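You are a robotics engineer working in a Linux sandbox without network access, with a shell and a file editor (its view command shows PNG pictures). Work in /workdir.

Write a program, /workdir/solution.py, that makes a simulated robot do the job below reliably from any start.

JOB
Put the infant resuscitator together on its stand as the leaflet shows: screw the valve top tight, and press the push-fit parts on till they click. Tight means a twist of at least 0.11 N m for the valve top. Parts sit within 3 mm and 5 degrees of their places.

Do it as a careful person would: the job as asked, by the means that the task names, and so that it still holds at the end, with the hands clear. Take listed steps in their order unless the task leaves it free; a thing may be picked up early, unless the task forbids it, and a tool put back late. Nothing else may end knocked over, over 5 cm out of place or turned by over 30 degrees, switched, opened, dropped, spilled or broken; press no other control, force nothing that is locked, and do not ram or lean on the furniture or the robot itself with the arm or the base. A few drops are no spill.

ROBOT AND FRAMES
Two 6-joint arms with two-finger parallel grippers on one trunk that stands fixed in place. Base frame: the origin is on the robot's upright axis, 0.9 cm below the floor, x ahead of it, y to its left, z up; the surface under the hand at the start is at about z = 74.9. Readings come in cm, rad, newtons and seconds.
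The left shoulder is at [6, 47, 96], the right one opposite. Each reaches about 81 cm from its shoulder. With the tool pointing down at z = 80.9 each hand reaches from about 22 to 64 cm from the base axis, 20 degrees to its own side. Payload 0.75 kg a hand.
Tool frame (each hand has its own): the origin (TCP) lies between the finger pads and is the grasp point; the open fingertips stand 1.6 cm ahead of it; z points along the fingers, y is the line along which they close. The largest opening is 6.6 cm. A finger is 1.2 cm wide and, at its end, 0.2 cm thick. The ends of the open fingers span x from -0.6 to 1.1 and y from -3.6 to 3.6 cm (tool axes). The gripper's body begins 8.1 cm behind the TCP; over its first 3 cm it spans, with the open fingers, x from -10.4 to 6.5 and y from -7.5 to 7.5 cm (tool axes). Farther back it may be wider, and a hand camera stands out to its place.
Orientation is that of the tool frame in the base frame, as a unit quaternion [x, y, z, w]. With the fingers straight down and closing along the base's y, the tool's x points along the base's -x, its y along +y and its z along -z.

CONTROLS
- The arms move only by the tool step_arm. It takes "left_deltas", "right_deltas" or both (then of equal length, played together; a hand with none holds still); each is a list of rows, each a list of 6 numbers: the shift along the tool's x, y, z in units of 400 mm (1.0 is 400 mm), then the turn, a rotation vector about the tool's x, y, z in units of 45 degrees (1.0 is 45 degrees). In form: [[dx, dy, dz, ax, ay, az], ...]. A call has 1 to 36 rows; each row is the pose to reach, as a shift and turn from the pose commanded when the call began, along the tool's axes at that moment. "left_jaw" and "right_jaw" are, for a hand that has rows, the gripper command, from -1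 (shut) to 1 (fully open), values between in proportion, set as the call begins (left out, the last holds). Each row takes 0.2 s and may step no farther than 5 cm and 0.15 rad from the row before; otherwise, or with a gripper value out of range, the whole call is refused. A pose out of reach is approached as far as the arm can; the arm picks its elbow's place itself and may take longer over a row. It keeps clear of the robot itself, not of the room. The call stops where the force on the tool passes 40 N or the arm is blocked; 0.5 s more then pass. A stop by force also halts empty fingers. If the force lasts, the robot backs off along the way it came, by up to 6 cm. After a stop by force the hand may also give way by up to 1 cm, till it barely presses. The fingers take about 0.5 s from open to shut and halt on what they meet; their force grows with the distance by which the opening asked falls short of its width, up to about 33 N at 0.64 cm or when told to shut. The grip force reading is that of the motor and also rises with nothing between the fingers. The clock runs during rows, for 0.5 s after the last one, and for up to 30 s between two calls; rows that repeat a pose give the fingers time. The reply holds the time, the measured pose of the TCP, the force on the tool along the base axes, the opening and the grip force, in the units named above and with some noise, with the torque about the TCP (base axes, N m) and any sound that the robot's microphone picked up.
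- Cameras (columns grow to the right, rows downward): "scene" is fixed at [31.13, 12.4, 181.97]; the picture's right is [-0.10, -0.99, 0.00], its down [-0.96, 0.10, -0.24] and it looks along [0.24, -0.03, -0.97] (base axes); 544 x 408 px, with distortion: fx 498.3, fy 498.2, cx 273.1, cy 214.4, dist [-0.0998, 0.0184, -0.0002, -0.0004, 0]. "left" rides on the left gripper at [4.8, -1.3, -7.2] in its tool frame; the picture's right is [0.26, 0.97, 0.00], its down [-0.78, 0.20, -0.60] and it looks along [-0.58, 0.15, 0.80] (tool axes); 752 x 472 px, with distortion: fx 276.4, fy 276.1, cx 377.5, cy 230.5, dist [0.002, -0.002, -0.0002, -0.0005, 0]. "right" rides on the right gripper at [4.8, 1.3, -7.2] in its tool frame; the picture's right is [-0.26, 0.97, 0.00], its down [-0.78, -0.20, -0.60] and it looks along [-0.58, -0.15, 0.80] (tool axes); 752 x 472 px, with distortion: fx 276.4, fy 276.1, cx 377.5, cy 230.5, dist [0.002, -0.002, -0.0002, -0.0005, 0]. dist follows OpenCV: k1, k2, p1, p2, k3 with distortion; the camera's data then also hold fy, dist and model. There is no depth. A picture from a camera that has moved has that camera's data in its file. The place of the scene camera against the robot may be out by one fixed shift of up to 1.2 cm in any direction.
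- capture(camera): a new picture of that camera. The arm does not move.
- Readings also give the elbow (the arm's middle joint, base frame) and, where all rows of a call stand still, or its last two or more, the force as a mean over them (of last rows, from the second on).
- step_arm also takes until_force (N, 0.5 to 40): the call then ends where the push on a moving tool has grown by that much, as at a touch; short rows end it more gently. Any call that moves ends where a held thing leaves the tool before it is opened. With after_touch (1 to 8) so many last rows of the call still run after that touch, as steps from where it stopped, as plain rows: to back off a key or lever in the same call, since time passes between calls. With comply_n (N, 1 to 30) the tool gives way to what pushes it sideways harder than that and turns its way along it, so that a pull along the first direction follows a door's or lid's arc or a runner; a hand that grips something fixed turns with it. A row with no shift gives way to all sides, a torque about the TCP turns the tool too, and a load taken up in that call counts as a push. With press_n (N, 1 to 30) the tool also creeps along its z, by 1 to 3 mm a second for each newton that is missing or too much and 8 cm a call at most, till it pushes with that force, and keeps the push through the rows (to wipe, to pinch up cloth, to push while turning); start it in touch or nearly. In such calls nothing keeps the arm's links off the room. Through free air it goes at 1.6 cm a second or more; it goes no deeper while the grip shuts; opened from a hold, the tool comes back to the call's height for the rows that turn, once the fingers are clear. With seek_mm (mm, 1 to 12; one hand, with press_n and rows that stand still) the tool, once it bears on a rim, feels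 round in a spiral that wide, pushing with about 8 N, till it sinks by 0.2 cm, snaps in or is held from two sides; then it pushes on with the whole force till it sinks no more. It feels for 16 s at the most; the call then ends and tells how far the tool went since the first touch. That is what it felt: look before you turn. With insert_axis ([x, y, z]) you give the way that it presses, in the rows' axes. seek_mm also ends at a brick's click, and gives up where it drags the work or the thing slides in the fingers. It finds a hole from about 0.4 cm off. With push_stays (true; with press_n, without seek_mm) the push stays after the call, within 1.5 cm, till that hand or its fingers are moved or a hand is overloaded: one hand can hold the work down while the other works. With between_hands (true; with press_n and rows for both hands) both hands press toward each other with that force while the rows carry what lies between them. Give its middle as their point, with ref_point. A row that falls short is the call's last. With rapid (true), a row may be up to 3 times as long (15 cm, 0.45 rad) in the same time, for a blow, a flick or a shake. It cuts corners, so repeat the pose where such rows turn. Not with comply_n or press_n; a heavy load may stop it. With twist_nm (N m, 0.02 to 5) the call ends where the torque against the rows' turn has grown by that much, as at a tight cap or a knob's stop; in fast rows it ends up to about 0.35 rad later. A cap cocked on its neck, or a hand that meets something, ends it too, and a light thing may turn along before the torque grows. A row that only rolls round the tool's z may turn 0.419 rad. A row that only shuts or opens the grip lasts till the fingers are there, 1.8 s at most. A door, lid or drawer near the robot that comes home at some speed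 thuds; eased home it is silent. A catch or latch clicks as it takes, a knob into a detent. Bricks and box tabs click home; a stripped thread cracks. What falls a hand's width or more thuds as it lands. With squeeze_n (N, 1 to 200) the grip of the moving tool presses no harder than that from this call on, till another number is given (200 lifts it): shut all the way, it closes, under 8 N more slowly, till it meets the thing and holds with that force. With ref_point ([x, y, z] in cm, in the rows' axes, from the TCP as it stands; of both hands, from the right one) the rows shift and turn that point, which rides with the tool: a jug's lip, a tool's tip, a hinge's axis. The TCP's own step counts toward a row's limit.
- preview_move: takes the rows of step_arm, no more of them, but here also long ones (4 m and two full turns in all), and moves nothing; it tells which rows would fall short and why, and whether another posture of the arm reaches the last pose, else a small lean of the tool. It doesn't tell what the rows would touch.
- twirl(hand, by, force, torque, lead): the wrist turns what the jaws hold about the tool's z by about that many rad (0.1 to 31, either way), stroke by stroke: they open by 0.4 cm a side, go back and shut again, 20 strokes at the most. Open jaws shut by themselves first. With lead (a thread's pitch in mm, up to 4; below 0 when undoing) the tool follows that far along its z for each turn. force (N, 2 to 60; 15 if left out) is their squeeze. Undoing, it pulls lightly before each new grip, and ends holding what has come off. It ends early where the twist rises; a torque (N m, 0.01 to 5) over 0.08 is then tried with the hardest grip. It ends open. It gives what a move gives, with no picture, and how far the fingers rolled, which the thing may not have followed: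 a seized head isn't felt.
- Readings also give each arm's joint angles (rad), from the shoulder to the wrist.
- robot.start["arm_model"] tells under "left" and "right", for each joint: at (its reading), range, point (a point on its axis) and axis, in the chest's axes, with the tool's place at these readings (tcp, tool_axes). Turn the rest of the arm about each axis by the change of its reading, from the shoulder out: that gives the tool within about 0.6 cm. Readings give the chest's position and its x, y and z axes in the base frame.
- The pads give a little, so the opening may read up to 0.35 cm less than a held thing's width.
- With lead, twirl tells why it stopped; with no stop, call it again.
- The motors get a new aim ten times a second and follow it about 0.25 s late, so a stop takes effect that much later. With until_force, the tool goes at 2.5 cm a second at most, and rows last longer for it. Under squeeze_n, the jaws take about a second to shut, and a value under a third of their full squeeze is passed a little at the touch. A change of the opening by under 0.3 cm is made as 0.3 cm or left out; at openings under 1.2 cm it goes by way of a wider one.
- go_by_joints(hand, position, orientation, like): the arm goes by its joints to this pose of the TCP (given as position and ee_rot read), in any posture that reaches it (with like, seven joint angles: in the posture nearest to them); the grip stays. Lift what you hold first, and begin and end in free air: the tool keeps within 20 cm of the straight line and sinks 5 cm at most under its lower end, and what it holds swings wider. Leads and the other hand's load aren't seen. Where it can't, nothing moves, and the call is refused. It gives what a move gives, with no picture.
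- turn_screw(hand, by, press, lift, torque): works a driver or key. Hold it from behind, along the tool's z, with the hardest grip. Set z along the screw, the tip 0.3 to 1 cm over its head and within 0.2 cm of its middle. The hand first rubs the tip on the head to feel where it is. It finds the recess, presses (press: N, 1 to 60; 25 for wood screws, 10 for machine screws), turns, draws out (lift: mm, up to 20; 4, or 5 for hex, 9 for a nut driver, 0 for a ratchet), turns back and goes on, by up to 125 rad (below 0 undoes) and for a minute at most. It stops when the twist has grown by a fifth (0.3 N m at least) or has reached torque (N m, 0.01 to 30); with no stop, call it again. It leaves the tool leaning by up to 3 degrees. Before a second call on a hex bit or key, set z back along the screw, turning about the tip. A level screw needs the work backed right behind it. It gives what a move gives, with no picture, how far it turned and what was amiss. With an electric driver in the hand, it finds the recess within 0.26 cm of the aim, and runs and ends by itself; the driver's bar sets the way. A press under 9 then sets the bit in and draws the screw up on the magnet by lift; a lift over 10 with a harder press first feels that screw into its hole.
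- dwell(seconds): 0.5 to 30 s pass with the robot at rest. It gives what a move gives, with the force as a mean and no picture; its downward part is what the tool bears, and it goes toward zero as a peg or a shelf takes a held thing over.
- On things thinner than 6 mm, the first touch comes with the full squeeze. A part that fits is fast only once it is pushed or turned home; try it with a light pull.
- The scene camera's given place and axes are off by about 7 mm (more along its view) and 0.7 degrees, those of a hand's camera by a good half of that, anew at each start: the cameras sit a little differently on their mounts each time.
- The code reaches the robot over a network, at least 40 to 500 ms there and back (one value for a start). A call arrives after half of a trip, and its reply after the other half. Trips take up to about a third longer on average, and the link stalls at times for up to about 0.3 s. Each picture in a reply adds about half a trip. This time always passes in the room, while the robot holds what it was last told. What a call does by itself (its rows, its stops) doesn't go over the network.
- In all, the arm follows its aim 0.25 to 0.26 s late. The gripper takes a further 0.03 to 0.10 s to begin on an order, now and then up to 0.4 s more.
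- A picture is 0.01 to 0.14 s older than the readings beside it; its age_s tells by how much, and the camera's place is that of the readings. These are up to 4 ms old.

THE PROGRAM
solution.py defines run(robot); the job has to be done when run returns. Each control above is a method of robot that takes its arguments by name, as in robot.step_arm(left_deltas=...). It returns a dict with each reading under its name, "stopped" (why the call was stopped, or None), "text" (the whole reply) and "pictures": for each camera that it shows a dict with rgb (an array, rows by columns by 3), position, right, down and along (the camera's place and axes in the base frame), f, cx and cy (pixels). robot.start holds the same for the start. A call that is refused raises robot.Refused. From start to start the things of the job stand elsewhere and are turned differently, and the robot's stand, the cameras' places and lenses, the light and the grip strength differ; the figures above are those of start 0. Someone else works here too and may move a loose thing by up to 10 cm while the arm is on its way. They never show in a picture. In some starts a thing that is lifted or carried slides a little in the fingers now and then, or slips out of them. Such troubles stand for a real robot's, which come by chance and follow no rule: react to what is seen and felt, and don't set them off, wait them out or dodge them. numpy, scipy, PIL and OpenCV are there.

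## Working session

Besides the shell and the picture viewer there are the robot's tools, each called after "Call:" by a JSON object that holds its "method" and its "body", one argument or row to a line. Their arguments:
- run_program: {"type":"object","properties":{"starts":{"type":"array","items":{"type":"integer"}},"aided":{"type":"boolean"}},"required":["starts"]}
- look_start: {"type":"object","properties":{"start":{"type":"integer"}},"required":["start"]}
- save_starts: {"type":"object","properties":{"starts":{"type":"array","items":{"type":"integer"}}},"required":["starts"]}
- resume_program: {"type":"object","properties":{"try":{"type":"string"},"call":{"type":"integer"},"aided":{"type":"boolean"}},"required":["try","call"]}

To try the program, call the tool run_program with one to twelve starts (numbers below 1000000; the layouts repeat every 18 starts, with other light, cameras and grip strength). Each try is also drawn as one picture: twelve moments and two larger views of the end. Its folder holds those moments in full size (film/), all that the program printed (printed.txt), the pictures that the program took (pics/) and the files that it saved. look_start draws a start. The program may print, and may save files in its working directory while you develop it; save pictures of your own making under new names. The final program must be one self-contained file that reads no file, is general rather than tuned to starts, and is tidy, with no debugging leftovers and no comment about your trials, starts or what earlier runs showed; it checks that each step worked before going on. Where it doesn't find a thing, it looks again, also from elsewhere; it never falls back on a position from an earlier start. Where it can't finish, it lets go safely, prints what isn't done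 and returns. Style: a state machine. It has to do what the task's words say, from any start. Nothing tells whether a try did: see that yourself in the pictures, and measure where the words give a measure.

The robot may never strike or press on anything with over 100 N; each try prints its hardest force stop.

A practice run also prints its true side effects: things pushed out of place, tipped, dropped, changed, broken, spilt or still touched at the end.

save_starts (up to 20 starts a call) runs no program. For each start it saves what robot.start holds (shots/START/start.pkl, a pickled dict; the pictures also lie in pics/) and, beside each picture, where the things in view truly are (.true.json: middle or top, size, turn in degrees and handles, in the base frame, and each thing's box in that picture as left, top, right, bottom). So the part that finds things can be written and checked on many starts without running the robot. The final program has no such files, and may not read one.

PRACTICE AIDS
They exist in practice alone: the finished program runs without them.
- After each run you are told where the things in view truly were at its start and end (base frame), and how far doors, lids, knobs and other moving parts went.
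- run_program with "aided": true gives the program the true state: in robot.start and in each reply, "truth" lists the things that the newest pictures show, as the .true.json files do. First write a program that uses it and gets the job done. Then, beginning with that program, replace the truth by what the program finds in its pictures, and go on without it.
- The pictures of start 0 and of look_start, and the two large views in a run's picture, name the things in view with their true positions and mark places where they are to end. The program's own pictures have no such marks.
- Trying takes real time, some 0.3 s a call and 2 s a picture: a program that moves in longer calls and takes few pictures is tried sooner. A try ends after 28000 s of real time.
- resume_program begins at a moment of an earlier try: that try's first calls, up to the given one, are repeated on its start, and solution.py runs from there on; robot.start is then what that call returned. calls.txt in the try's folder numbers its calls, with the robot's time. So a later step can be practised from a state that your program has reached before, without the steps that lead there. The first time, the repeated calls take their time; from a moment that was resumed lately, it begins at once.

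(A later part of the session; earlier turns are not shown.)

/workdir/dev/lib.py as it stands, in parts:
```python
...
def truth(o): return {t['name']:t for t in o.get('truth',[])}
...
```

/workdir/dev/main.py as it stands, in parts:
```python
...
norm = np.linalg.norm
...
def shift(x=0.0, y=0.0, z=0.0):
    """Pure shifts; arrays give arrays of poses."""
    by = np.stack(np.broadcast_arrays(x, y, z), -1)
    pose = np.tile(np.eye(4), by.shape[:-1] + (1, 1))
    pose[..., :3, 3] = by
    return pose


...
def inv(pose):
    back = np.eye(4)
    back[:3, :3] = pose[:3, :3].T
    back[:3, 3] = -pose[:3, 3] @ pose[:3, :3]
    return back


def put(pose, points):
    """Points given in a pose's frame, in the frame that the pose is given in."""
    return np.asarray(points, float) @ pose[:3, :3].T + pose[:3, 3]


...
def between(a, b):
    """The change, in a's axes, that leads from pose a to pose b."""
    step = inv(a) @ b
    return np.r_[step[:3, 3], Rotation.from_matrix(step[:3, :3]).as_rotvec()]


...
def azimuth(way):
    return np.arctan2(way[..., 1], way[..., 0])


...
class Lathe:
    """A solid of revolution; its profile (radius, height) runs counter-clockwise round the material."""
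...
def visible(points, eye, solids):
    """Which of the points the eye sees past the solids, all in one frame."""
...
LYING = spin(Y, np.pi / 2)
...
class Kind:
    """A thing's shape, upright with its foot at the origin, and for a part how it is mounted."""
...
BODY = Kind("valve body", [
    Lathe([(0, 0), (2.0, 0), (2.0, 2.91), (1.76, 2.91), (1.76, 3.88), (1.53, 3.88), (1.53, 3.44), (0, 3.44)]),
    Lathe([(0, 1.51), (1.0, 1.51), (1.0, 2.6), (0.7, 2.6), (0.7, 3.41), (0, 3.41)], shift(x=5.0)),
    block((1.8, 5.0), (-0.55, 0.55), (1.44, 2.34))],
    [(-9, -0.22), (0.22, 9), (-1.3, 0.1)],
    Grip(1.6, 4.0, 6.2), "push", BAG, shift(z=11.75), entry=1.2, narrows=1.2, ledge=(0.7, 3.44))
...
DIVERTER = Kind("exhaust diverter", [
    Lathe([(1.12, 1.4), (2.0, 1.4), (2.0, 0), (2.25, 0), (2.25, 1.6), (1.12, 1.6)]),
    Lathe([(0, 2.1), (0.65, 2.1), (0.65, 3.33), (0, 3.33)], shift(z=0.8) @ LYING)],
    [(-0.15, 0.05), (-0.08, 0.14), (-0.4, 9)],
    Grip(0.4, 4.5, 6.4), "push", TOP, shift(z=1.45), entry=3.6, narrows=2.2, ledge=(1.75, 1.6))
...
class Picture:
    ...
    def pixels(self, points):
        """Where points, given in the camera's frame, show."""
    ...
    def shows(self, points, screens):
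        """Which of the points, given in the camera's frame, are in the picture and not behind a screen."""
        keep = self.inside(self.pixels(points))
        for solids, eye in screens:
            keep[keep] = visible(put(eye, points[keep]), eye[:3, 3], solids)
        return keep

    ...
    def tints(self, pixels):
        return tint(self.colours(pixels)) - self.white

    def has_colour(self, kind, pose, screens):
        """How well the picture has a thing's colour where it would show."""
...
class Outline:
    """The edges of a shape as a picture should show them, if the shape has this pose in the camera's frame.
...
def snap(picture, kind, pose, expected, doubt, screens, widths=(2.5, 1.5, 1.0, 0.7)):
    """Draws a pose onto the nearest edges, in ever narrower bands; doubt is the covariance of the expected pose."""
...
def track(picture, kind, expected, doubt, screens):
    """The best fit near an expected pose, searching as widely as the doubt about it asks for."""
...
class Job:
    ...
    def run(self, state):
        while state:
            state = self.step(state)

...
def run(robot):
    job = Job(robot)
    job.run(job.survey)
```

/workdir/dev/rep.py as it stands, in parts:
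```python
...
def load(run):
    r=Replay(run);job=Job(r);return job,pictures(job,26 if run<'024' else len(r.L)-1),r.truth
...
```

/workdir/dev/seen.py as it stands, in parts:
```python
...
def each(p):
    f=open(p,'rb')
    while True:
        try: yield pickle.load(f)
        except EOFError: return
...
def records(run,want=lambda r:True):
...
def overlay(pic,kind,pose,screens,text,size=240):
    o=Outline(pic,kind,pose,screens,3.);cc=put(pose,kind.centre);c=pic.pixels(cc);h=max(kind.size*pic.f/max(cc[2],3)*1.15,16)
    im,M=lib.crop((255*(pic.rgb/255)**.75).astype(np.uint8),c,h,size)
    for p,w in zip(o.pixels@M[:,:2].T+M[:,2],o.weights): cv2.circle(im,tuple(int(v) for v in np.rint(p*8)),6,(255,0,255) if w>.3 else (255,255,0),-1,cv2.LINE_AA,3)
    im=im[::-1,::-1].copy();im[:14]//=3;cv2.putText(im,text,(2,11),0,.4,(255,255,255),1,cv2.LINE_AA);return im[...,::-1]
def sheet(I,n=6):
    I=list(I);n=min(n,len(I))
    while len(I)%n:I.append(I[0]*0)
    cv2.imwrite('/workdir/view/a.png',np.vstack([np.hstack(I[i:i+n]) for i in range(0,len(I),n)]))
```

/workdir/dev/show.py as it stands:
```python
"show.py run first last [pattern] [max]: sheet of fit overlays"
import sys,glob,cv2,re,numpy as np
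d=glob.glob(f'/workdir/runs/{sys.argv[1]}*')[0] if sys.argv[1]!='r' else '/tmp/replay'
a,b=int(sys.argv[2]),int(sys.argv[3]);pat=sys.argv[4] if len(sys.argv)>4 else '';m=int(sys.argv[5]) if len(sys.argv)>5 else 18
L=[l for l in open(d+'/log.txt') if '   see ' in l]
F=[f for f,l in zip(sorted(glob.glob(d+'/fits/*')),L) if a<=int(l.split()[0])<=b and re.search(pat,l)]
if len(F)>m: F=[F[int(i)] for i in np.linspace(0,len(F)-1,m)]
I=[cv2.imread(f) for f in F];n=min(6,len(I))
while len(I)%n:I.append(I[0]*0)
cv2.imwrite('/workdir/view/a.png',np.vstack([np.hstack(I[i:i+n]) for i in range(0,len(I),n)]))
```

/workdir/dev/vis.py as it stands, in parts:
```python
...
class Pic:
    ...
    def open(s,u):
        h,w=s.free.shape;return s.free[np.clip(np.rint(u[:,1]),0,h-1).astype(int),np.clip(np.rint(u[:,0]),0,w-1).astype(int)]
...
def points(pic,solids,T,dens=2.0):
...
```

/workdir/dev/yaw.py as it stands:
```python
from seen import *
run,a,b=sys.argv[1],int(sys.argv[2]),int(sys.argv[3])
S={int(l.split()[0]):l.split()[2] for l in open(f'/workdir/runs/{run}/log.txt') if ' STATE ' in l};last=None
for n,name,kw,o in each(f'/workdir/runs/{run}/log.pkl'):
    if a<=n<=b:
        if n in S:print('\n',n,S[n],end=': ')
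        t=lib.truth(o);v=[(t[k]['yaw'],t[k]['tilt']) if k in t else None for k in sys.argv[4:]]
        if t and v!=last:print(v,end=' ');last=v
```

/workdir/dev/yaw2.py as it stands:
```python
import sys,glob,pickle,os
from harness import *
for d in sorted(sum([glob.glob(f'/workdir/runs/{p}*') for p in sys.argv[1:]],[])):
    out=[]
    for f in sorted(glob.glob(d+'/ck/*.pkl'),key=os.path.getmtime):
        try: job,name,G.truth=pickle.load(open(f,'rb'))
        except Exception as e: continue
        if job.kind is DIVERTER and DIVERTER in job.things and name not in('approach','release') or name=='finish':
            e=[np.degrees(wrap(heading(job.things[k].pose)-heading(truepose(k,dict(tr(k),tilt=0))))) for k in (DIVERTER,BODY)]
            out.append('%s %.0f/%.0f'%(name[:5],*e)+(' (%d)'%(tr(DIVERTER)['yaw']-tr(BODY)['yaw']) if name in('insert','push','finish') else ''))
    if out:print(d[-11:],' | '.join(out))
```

```bash
cd /workdir/dev; grep -n "STATE.*exhaust\|CHECK exhaust" ../runs/032_start75/log.txt | cut -d: -f2 | cut -c1-150; a=$(grep "STATE carry exhaust" ../runs/032_start75/log.txt | head -1 | cut -d' ' -f1); python yaw.py 032_start75 $a $((a+130)) "valve body" "exhaust diverter"; echo; python yaw2.py 032 | cut -c1-220
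```

```text
675 STATE approach exhaust diverter t 1413 cpu 169
678 STATE pick exhaust diverter t 1429 cpu 170
687 STATE carry exhaust diverter t 1448 cpu 171
690 STATE align exhaust diverter t 1464 cpu 172
697 STATE insert exhaust diverter t 1471 cpu 174
726 STATE push exhaust diverter t 1511 cpu 177
732 STATE release exhaust diverter t 1520 cpu 177
735 STATE check exhaust diverter t 1527 cpu 177
737    dbg CHECK exhaust diverter True True [-0.   -0.    0.01] 0.31 -4.23 exhaust diverter [38.2, -2.4, 94.9] yaw -75 tilt 0

 687 carry: [(-72.0, 0), (-99.0, 0)] [(-72.0, 0), (-71.0, 0)] 
 690 align: [(-72.0, 0), (-76.0, 0)] 
 697 insert: [(-72.0, 0), (-75.0, 0)] [(-72.0, 0), (-76.0, 0)] [(-72.0, 0), (-76.0, 1)] [(-72.0, 0), (-75.0, 1)] 
 726 push: [(-72.0, 0), (-75.0, 0)] [(-72.0, 0), (-75.0, 1)] [(-72.0, 0), (-75.0, 0)] 
 732 release: 
 735 check: 
 737 approach: 
 741 pick: 
 752 carry: 
 755 align: 
 762 insert: 
 776 push: 
 782 release: 
 785 check: 
 787 press_home: 
 804 check: 
 806 approach: 
 808 pick: 
032_start64 pick 1/1 | carry 0/1 | align 33/1 | inser 3/1 (-3) | push 0/1 (0) | check 1/1 | finis -0/1 (1)
032_start66 pick 1/14 | carry -0/14 | put_d -0/14 | pick 3/14 | carry 0/14 | align 22/14 | inser -1/13 (14) | align -0/2 | inser 4/-0 (-4) | align 3/0 | inser 3/0 (-3) | push 3/-1 (-2) | check 1/-1
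032_start67 pick 0/1 | carry 0/1 | align 140/1 | inser -9/1 (10) | push -9/1 (10) | check -9/1 | pick 1/1 | carry 0/1 | align -9/1 | inser 0/1 (1) | push -0/0 (1) | check -1/0 | press 0/-0 | check -0/-0 | finis -1/0 (1)
032_start71 pick 1/2 | carry 1/2 | align -165/2 | inser 2/1 (0) | push 1/1 (-1) | check 2/1 | finis 1/1 (-1)
032_start72 pick 0/-1 | carry 0/-1 | put_d 0/-1 | pick 0/-1 | carry -0/-1 | align 70/-1 | inser -0/-0 (0) | push -0/-0 (0) | check -0/-0 | finis 0/-0 (0)
032_start73 pick -1/-1 | carry -0/-1 | align 49/-1 | inser 0/-1 (-2) | push -0/-1 (-1) | check 0/-1 | finis -0/-0 (0)
032_start74 pick 1/-0 | carry 0/-0 | align 167/-0 | inser 0/-0 (0) | push -0/0 (0) | check 0/0 | finis 0/0 (0)
032_start75 pick 0/1 | carry -0/1 | align 28/1 | inser 4/1 (-4) | push 3/0 (-3) | check 3/0 | finis 0/1 (-4)
032_start76 pick -0/1 | recov 3/1 | pick -1/1 | carry -1/1 | align -73/1 | inser 1/0 (-1) | push -1/0 (1) | check -1/0 | press -0/-1 | check 1/-1 | finis 1/1 (-1)
032_start77 pick 1/0 | carry 0/0 | align 1/0 | inser 1/1 (0) | push 1/0 (0) | check 0/0 | finis 0/1 (0)
032_start79 pick -0/-1 | carry -0/-1 | align 0/-1 | inser 0/-1 (-1) | push 0/-0 (0) | check -0/-0 | press 0/0 | check 0/0 | finis -3/0 (0)
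032_start88 pick 0/-0 | carry -1/-0 | align -42/-0 | inser -1/-1 (0) | push -0/-1 (0) | check -1/-1 | press -0/-1 | check -1/-1 | finis -0/-0 (0)
```

```bash
cd /workdir/dev; cat > q9.py <<'EOF'
from seen import *
I=[]
for run in('032_start75','032_start67','032_start66'):
    J=[]
    for pic,r in records(run,lambda r:r['kind']=='exhaust diverter' and r['held'] and r['state'] in('pick','align','insert')):
        if len(J)<8:J.append(overlay(pic,DIVERTER,r['pose'],r['scr'],'%s %d %s %s q%.2f dy %.0f sd %.0f'%(run[-2:],r['n'],r['state'],r['cam'][0],r['q'],np.degrees(between(r['exp'],r['pose'])[5]),np.degrees(r['doubt'][5,5]**.5)),330))
    I+=J
sheet(I[:16],4)
EOF
python q9.py
```

```text
(no output)
```

View /workdir/view/a.png

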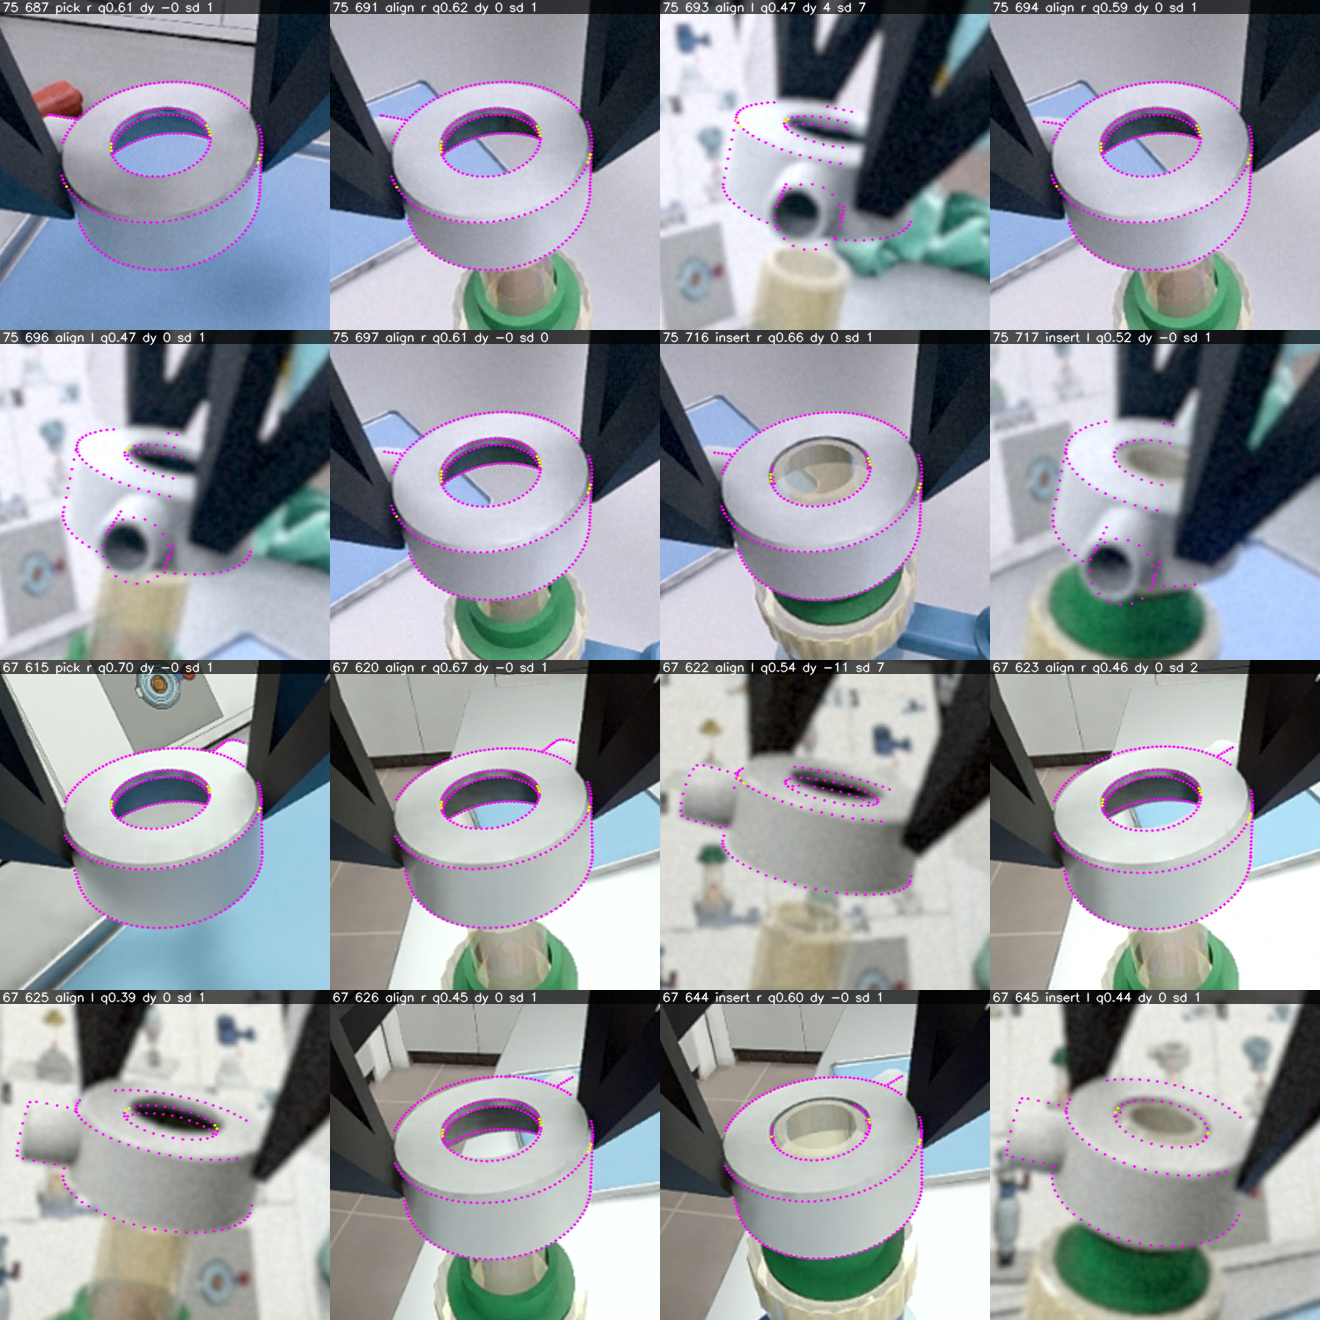

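```bash
cd /workdir/dev; cat > q10.py <<'EOF'
from seen import *
import os
for d in sorted(glob.glob('/workdir/runs/03[02]_*')):
    L=[l.split() for l in open(d+'/log.txt') if ' STATE ' in l]
    N=[int(b[0]) for a,b in zip(L,L[1:]) if b[2]=='align' and b[3]=='exhaust' and a[2]=='carry']
    out=[]
    for n,name,kw,o in each(d+'/log.pkl'):
        if n-2 in N:
            t=lib.truth(o)
            if 'valve body' in t and 'exhaust diverter' in t:out.append(t['exhaust diverter']['yaw']-t['valve body']['yaw'])
    print(d[-2:],out,end='; ')
print()
R=[]
for d in sorted(glob.glob('/workdir/runs/032_*')):
    k=0
    for pic,r in records(os.path.basename(d),lambda r:r['kind']=='exhaust diverter' and r['q']>.55 and r['share']>.3):
        e=inv(r['pose'])[:3,3]
        if e[0]/norm(e)>.7 and norm(e)<20 and k<4:R.append((pic,r));k+=1
print(len(R))
for b,dep in[(0,0),(.4,1.2),(.45,1.2),(.5,1.2),(.55,1.2)]:
    prof=[(0,2.1),(.65,2.1),(.65,3.33),(0,3.33)] if not b else [(b,2.1),(.65,2.1),(.65,3.33),(b,3.33)]
    K=Kind('d',[DIVERTER.solids[0],Lathe(prof,shift(z=.8)@LYING)],DIVERTER.colour)
    print(b,np.mean([track(p,K,r['pose'],np.diag([.05]*3+[.02]*3)**2,r['scr']).quality for p,r in R]))
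EOF
python q10.py
```

```text
54 [-1.0]; 56 [20.0]; 57 [1.0]; 59 [-1.0]; 61 [0.0]; 62 []; 63 [0.0]; 65 [0.0]; 68 [0.0]; 69 []; 70 []; 78 [0.0]; 64 [1.0]; 66 [15.0]; 67 [1.0, 1.0]; 71 [1.0]; 72 [0.0]; 73 [-1.0]; 74 [1.0]; 75 [1.0]; 76 [-8.0]; 77 [0.0]; 79 [0.0]; 88 [0.0]; 
12
0 0.6350070958452023
0.4 0.6102364307214652
0.45 0.6316317452027133
0.5 0.6329479384178132
0.55 0.6476210183673912
```

```bash
cd /workdir/dev; cat > q11.py <<'EOF'
from seen import *
import os
R=[]
for d in sorted(glob.glob('/workdir/runs/03[02]_*')):
    last=None
    for pic,r in records(os.path.basename(d),lambda r:r['kind']=='exhaust diverter' and r['held'] and r['state'] in('pick','align')):
        if r['state']=='pick':k=0
        elif k<2:R.append((pic,r));k+=1
pickle.dump(R,open('/tmp/div.pkl','wb'))
EOF
python q11.py; cat > q12.py <<'EOF'
from seen import *
R=pickle.load(open('/tmp/div.pkl','rb'))
K=Kind('d',[DIVERTER.solids[0],Lathe([(.52,2.1),(.65,2.1),(.65,3.33),(.52,3.33)],shift(z=.8)@LYING)],DIVERTER.colour)
I=[]
for p,r in R:
    s=''
    for k in(DIVERTER,K):
        D=r['doubt'].copy();D[5,:]=D[:,5]=0;D[5,5]=.02**2
        a=track(p,k,r['exp'],D,r['scr']);D[5,5]=.12**2;b=track(p,k,r['exp'],D,r['scr'])
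        s+=' | tight %.2f %3.0f loose %.2f %3.0f'%(a.quality,np.degrees(between(r['exp'],a.pose)[5]),b.quality,np.degrees(between(r['exp'],b.pose)[5]))
    e=inv(r['exp'])[:3,3];o=Outline(p,K,r['exp'],r['scr'])
    print(r['run'][-2:],r['n'],r['cam'][0],'d %2.0f az %4.0f w %2.0f'%(norm(e),np.degrees(azimuth(e)),o.weights[norm(o.points[:,:2],axis=1)>2.3].sum()),s)
    if r['run'][-2:]=='76' or (abs(azimuth(e))<.8 and len(I)<11):I.append(overlay(p,K,b.pose,r['scr'],r['run'][-2:],300))
sheet(I,4)
EOF
python q12.py
```

```text
54 609 r d 11 az  155 w 16  | tight 0.69  -0 loose 0.69  -0 | tight 0.69  -0 loose 0.69  -0
54 611 l d 21 az   77 w 23  | tight 0.76   0 loose 0.76   1 | tight 0.76  -0 loose 0.76  -1
56 651 r d 11 az  107 w  5  | tight 0.68  -0 loose 0.69  -3 | tight 0.68  -0 loose 0.69  -3
56 653 l d 24 az   27 w 18  | tight 0.59   0 loose 0.59   0 | tight 0.59  -0 loose 0.60  -1
57 641 r d 11 az  113 w  9  | tight 0.64  -0 loose 0.64  -1 | tight 0.64  -0 loose 0.64  -1
57 643 l d 24 az   28 w 18  | tight 0.69   1 loose 0.70   2 | tight 0.72   0 loose 0.72   1
59 593 r d 11 az  170 w 32  | tight 0.61  -0 loose 0.61  -0 | tight 0.61  -0 loose 0.61  -0
59 595 l d 24 az   75 w 20  | tight 0.62   0 loose 0.62   1 | tight 0.63   0 loose 0.63   0
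61 725 r d 10 az  147 w 34  | tight 0.58  -0 loose 0.58  -0 | tight 0.58  -0 loose 0.58  -0
61 727 l d 21 az   59 w 23  | tight 0.76  -1 loose 0.77  -3 | tight 0.77  -1 loose 0.78  -2
63 616 r d 10 az  139 w 40  | tight 0.59   0 loose 0.59   0 | tight 0.59   0 loose 0.59   0
63 618 l d 20 az   42 w 21  | tight 0.66   1 loose 0.66   3 | tight 0.67   0 loose 0.67   2
65 648 r d 11 az -169 w 26  | tight 0.60  -0 loose 0.60  -0 | tight 0.60  -0 loose 0.60  -0
65 650 l d 24 az  105 w 23  | tight 0.64   0 loose 0.64   1 | tight 0.64   0 loose 0.64   1
68 595 r d 10 az  148 w 30  | tight 0.68  -0 loose 0.68  -0 | tight 0.68  -0 loose 0.68  -0
68 597 l d 17 az   29 w 41  | tight 0.58  -0 loose 0.57   1 | tight 0.62  -1 loose 0.64  -2
78 720 r d  9 az  155 w 37  | tight 0.51   0 loose 0.51   1 | tight 0.51   0 loose 0.51   1
78 722 l d 20 az   71 w 26  | tight 0.74  -0 loose 0.75  -1 | tight 0.74  -0 loose 0.75  -1
64 688 r d 11 az  113 w  5  | tight 0.71  -0 loose 0.71  -0 | tight 0.71  -0 loose 0.71  -0
64 690 l d 17 az    6 w 50  | tight 0.62   2 loose 0.63   3 | tight 0.62  -0 loose 0.62  -1
66 745 r d 10 az  105 w  7  | tight 0.56  -0 loose 0.57  -3 | tight 0.56  -0 loose 0.57  -3
66 747 l d 17 az    7 w 46  | tight 0.60   0 loose 0.59   0 | tight 0.62   1 loose 0.62   1
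67 620 r d 11 az -135 w 18  | tight 0.67  -0 loose 0.67  -0 | tight 0.67  -0 loose 0.67  -0
67 622 l d 21 az   87 w 28  | tight 0.48  -1 loose 0.54 -11 | tight 0.48  -1 loose 0.54 -11
67 689 r d 11 az  162 w 23  | tight 0.67   0 loose 0.67   0 | tight 0.67   0 loose 0.67   0
67 691 l d 24 az   87 w 24  | tight 0.73  -1 loose 0.75  -3 | tight 0.73  -1 loose 0.75  -3
71 740 r d 11 az  -57 w 57  | tight 0.59   0 loose 0.59   0 | tight 0.59   0 loose 0.59   0
71 742 l d 20 az   36 w 23  | tight 0.50   0 loose 0.51   1 | tight 0.50  -0 loose 0.51  -0
72 664 r d 11 az  152 w 20  | tight 0.70   0 loose 0.69   0 | tight 0.70   0 loose 0.69   0
72 666 l d 18 az   54 w 26  | tight 0.68   0 loose 0.67  -2 | tight 0.69   0 loose 0.70  -3
73 628 r d 11 az  168 w 43  | tight 0.67  -0 loose 0.67  -0 | tight 0.67  -0 loose 0.67  -0
73 630 l d 24 az   53 w 19  | tight 0.65   0 loose 0.66   2 | tight 0.66   0 loose 0.64   1
74 615 r d 11 az  153 w 30  | tight 0.67  -0 loose 0.67  -0 | tight 0.67  -0 loose 0.67  -0
74 617 l d 20 az   49 w 25  | tight 0.65  -0 loose 0.64  -0 | tight 0.66  -0 loose 0.66   0
75 691 r d 11 az  118 w 12  | tight 0.62   0 loose 0.62   0 | tight 0.62   0 loose 0.62   0
75 693 l d 20 az    5 w 25  | tight 0.47  -0 loose 0.47   4 | tight 0.47  -0 loose 0.46  -1
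76 590 r d 10 az  116 w 10  | tight 0.62  -0 loose 0.63   5 | tight 0.62  -0 loose 0.63   5
76 592 l d 24 az   25 w 18  | tight 0.50  -3 loose 0.58  -7 | tight 0.51  -0 loose 0.58  -8
77 560 r d 11 az  162 w 35  | tight 0.53  -0 loose 0.53  -0 | tight 0.53  -0 loose 0.53  -0
77 562 l d 24 az   75 w 20  | tight 0.76  -0 loose 0.76  -0 | tight 0.76  -0 loose 0.76  -1
79 669 r d 10 az  168 w 25  | tight 0.58   0 loose 0.58   0 | tight 0.58   0 loose 0.58   0
79 671 l d 21 az   77 w 25  | tight 0.57  -0 loose 0.57  -1 | tight 0.55  -0 loose 0.59  -3
88 619 r d 10 az  136 w 40  | tight 0.62  -0 loose 0.62  -0 | tight 0.62  -0 loose 0.62  -0
88 621 l d 24 az   77 w 20  | tight 0.72  -0 loose 0.72  -5 | tight 0.72  -0 loose 0.72  -5
```

View /workdir/view/a.png

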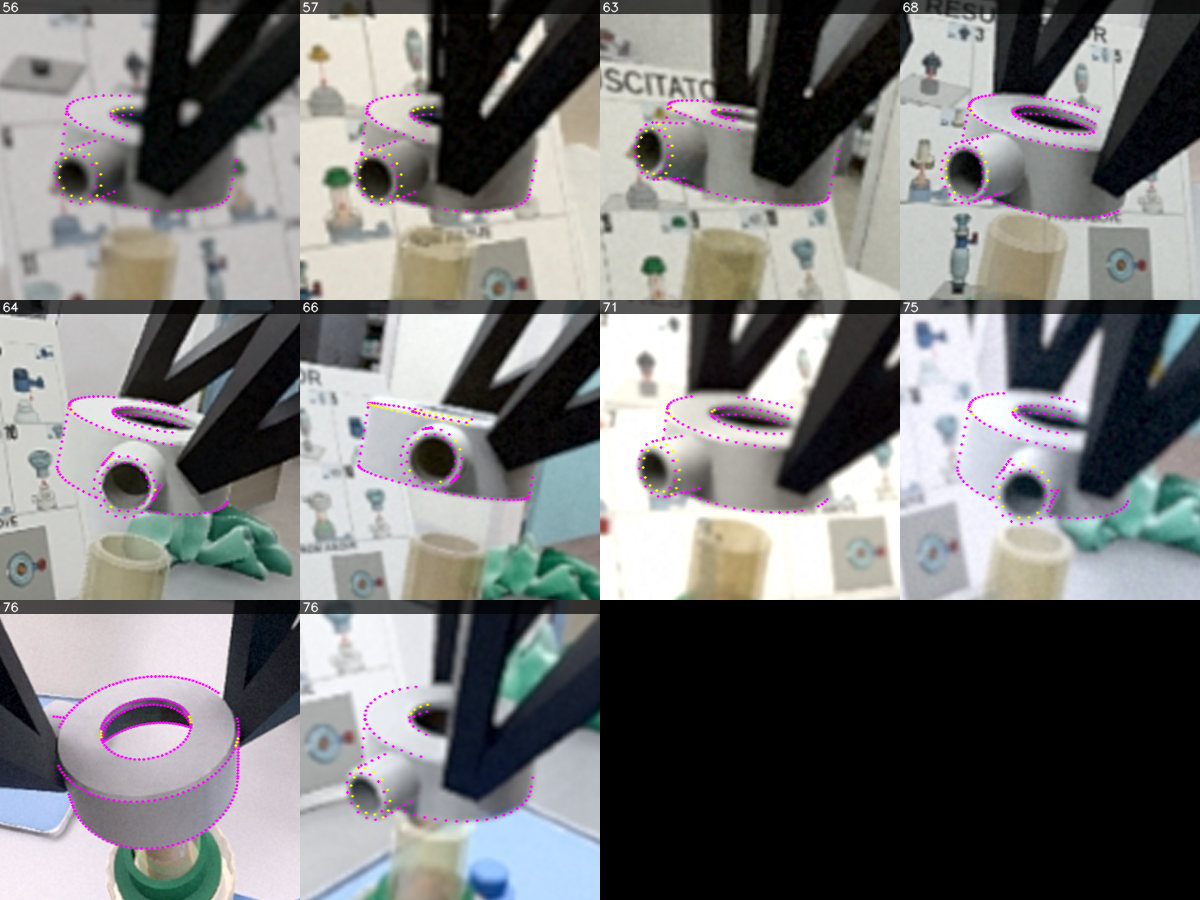

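```bash
cd /workdir; grep "valve body q\|STATE" runs/032_start66/log.txt | cut -c1-130 | awk '/STATE steady/{f=1} /STATE push exh/{f=0} f' | head -80; cd dev; python yaw.py 032_start66 480 800 "valve body" | tr '\n' ' '; python show.py 032_start66 640 790 "valve body" 24
```

```text
501 STATE steady valve top t 1015 cpu 161
506 STATE hold_body valve top t 1026 cpu 161
511    see left valve body q 0.79 sh 0.18 d 17 moved [ 0.02 -0.02 -0.  ] err [-0.02 -0.07 -0.04] tilt 1.1/0
515    see right valve body q 0.58 sh 0.58 d 16 moved [ 0.12  0.22 -0.  ] err [ 0.11  0.17 -0.03] tilt 0.3/0
517    see right valve body q 0.58 sh 0.58 d 13 moved [ 0.03  0.04 -0.01] err [ 0.13  0.22 -0.03] tilt 0.2/0
523 STATE screw valve top t 1081 cpu 162
526    see right valve body q 0.55 sh 0.54 d 10 moved [-0.03  0.01  0.02] err [ 0.14  0.09 -0.  ] tilt 0.3/0
527    see left valve body q 0.71 sh 0.28 d 14 moved [-0.06  0.   -0.  ] err [0.02 0.02 0.02] tilt 0.5/0
548 STATE screw valve top t 1126 cpu 163
552    see right valve body q 0.56 sh 0.55 d 10 moved [0.   0.02 0.  ] err [0.   0.08 0.05] tilt 0.4/0
553    see left valve body q 0.60 sh 0.26 d 14 moved [-0.02  0.    0.  ] err [-0.01  0.03  0.06] tilt 0.5/0
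576 STATE screw valve top t 1180 cpu 165
580    see right valve body q 0.60 sh 0.54 d 10 moved [0.01 0.04 0.01] err [0.1  0.04 0.1 ] tilt 0.9/1
581    see left valve body q 0.68 sh 0.24 d 13 moved [-0.04  0.01 -0.  ] err [ 0.08 -0.02  0.11] tilt 0.9/1
605 STATE screw valve top t 1235 cpu 166
609    see right valve body q 0.59 sh 0.53 d 10 moved [ 0.04  0.02 -0.02] err [0.08 0.09 0.08] tilt 0.6/0
610    see left valve body q 0.65 sh 0.23 d 14 moved [-0.02  0.01 -0.01] err [0.08 0.03 0.08] tilt 0.6/0
639 STATE let_go valve top t 1293 cpu 167
643 STATE release valve top t 1303 cpu 167
646 STATE check valve top t 1309 cpu 167
647    see right valve body q 0.58 sh 0.50 d 16 moved [-0.03  0.06 -0.01] err [-0.05  0.02  0.09] tilt 0.5/0
648    see left valve body q 0.26 sh 0.28 d 17 moved [0. 0. 0.] err [-0.08 -0.03  0.1 ] tilt 0.7/0
648 STATE approach membrane ring t 1309 cpu 168
652 STATE pick membrane ring t 1330 cpu 171
665 STATE carry membrane ring t 1360 cpu 172
669 STATE align membrane ring t 1379 cpu 172
671    see left valve body q 0.66 sh 0.06 d 20 moved [ 0.   -0.03 -0.  ] err [0.2  0.19 0.1 ] tilt 0.8/0
672    see left valve body q 0.45 sh 0.05 d 20 moved [ 0.01 -0.   -0.  ] err [0.29 0.18 0.09] tilt 0.8/0
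673    see right valve body q 0.00 sh 0.04 d 17 moved [0. 0. 0.] err [0.34 0.25 0.09] tilt 0.6/0
676    see left valve body q 0.32 sh 0.06 d 19 moved [0. 0. 0.] err [0.32 0.28 0.09] tilt 0.6/0
677    see right valve body q 0.22 sh 0.09 d 16 moved [0. 0. 0.] err [0.34 0.3  0.09] tilt 0.6/0
677 STATE insert membrane ring t 1391 cpu 174
695    see left valve body q 0.60 sh 0.10 d 19 moved [-0.12  0.14 -0.02] err [0.32 0.44 0.1 ] tilt 0.1/0
696    see right valve body q 0.10 sh 0.09 d 15 moved [0. 0. 0.] err [0.35 0.44 0.11] tilt 0.1/0
696 STATE release membrane ring t 1416 cpu 175
699 STATE check membrane ring t 1424 cpu 175
700    see left valve body q 0.70 sh 0.06 d 19 moved [-0.   -0.03 -0.  ] err [0.41 0.41 0.09] tilt 0.3/0
701 STATE approach exhaust diverter t 1424 cpu 176
705 STATE pick exhaust diverter t 1438 cpu 176
715 STATE carry exhaust diverter t 1457 cpu 177
715 STATE put_down exhaust diverter t 1457 cpu 177
723 STATE approach exhaust diverter t 1481 cpu 178
726 STATE pick exhaust diverter t 1491 cpu 192
741 STATE carry exhaust diverter t 1542 cpu 194
744 STATE align exhaust diverter t 1564 cpu 194
746    see left valve body q 0.50 sh 0.16 d 22 moved [ 0.02 -0.04 -0.01] err [0.35 0.28 0.05] tilt 0.5/0
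747    see left valve body q 0.60 sh 0.15 d 22 moved [ 0.02 -0.02 -0.  ] err [0.42 0.22 0.03] tilt 0.4/0
748    see right valve body q 0.00 sh 0.05 d 17 moved [0. 0. 0.] err [0.44 0.18 0.03] tilt 0.4/0
750    see left valve body q 0.73 sh 0.22 d 22 moved [ 0.01 -0.01  0.  ] err [0.44 0.21 0.03] tilt 0.4/0
751    see right valve body q 0.00 sh 0.17 d 16 moved [0. 0. 0.] err [0.42 0.19 0.04] tilt 0.4/0
751 STATE insert exhaust diverter t 1571 cpu 197
788    see left valve body q 0.69 sh 0.15 d 22 moved [ 0.02 -0.02 -0.  ] err [0.45 0.19 0.04] tilt 0.4/0
789    see right valve body q 0.60 sh 0.27 d 14 moved [0.01 0.03 0.  ] err [ 0.1  -0.    0.04] tilt 0.3/0
790 STATE align exhaust diverter t 1633 cpu 199
792    see left valve body q 0.64 sh 0.23 d 22 moved [-0.02  0.02 -0.  ] err [ 0.01 -0.01  0.06] tilt 0.6/0
793    see left valve body q 0.75 sh 0.24 d 22 moved [ 0. -0.  0.] err [ 0.03 -0.03  0.05] tilt 0.5/0
797    see left valve body q 0.75 sh 0.22 d 22 moved [-0. -0.  0.] err [ 0.04 -0.06  0.03] tilt 0.4/0
798    see right valve body q 0.00 sh 0.16 d 16 moved [0. 0. 0.] err [ 0.04 -0.06  0.02] tilt 0.4/0
798 STATE insert exhaust diverter t 1652 cpu 202
810    see left valve body q 0.68 sh 0.21 d 22 moved [-0.02  0.02  0.  ] err [ 0.02 -0.04  0.04] tilt 0.5/0
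811    see right valve body q 0.60 sh 0.34 d 15 moved [0.02 0.01 0.  ] err [ 0.06 -0.03  0.03] tilt 0.5/0
812 STATE align exhaust diverter t 1675 cpu 203
814    see left valve body q 0.77 sh 0.22 d 22 moved [-0.    0.    0.01] err [ 0.05 -0.04  0.03] tilt 0.5/0
815    see left valve body q 0.78 sh 0.22 d 22 moved [-0.  0.  0.] err [ 0.06 -0.04  0.03] tilt 0.5/0
816    see right valve body q 0.00 sh 0.19 d 16 moved [0. 0. 0.] err [ 0.06 -0.05  0.02] tilt 0.4/0
818    see left valve body q 0.76 sh 0.22 d 22 moved [ 0. -0.  0.] err [ 0.06 -0.04  0.03] tilt 0.4/0
819    see right valve body q 0.00 sh 0.24 d 16 moved [0. 0. 0.] err [ 0.06 -0.04  0.03] tilt 0.4/0
819 STATE insert exhaust diverter t 1681 cpu 206
839    see left valve body q 0.78 sh 0.21 d 22 moved [ 0.01 -0.    0.  ] err [ 0.07 -0.03  0.03] tilt 0.4/0
840    see right valve body q 0.61 sh 0.38 d 14 moved [0.01 0.01 0.01] err [ 0.08 -0.03  0.02] tilt 0.4/0
849    see left valve body q 0.82 sh 0.18 d 22 moved [ 0.02 -0.01 -0.  ] err [-0.01 -0.08  0.02] tilt 0.3/0
850    see right valve body q 0.44 sh 0.45 d 13 moved [-0.01  0.01  0.01] err [ 0.03 -0.04  0.03] tilt 0.4/0
[(-62.0, 0)]   482 insert:   501 steady: [(-62.0, 1)]   506 hold_body: [(-62.0, 0)] [(-63.0, 0)]   523 screw: [(-62.0, 0)]   548 screw: [(-62.0, 1)]   576 screw: [(-62.0, 0)]   605 screw: [(-62.0, 1)]   639 let_go:   643 release: [(-62.0, 0)]   646 check:   648 approach:   652 pick:   665 carry:   669 align:   677 insert:   696 release:   699 check:   701 approach:   705 pick:   715 put_down:   723 approach:   726 pick:   741 carry:   744 align:   751 insert:   790 align:   798 insert: 
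```

View /workdir/view/a.png

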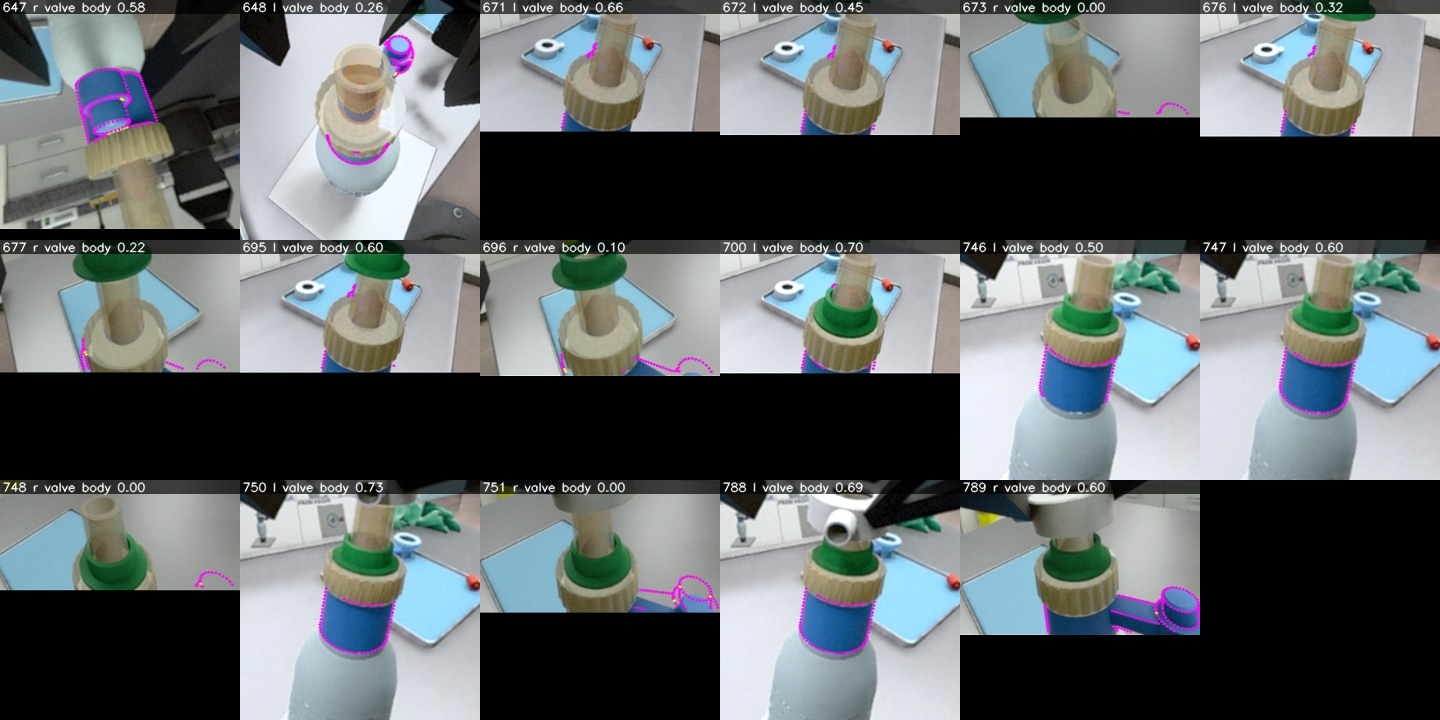

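```bash
cd /workdir/dev; cat > q13.py <<'EOF'
from seen import *
C=collections.defaultdict(list)
for d in sorted(glob.glob('/workdir/runs/03[02]_*')):
    S={int(l.split()[0]):' '.join(l.split()[2:5]) for l in open(d+'/log.txt') if ' STATE ' in l};on=False;last=None;s=None
    for n,name,kw,o in each(d+'/log.pkl'):
        t=lib.truth(o).get('valve body')
        if t:y=t['yaw']
        if n in S:
            if on and abs(y-last)>1.5:C[s].append('%s:%d'%(d[-2:],y-last))
            s=S[n]
            if s=='check valve body':on=True
            if on:last=y
for k,v in C.items():print(k,*v)
for pic,r in records('032_start66',lambda r:r['kind']=='valve body' and r['n'] in(648,798,816,819,850)):
    f=snap(pic,BODY,r['exp'],r['exp'],r['doubt'],r['scr']);P=put(f.pose,BODY.skins[0]);P=P[visible(BODY.skins[0],inv(f.pose)[:3,3],BODY.solids)];P=P[pic.shows(P,r['scr'])]
    print(r['n'],f.quality,f.share,r['share'],pic.has_colour(BODY,f.pose,r['scr']),len(P),len(P) and np.median(pic.tints(pic.pixels(P)[None])[0],0))
EOF
python q13.py
```

```text
push pressure limiter 57:3 66:3 67:2 71:2 75:2
release pressure limiter 57:2 68:2 66:2 75:2
square_up t 1620 57:-6
insert pressure limiter 59:2 61:-6 61:2 61:6 61:5 61:4 61:8 61:3 68:7 66:3 67:3 72:2 74:3 75:2 76:-2
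square_up t 1550 59:-5
align pressure limiter 61:-2 61:7 61:14 61:-17 61:17 61:2 61:14
carry pressure limiter 61:3 61:-16 61:4 61:19
put_down pressure limiter 61:18 61:61
square_up t 1779 68:-10
hold_body valve top 78:2 67:4
insert valve top 64:-2
square_up t 2216 67:-7
press_home pressure limiter 71:2
square_up t 1826 75:-6
648 0.30591268815974826 0.2740963855421687 0.27994011976047906 0.4623041382119582 78 [-0.06 -0.01 -0.15]
798 0.0 0.15666178623718888 0.15666178623718888 0.0 0 0
816 0.0 0.1927536231884058 0.1927536231884058 0.0 0 0
819 0.0 0.23947750362844702 0.23837209302325582 0.0 0 0
850 0.6048970769899161 0.44875 0.44875 1.0 106 [-0.79  0.59 -0.55]
```

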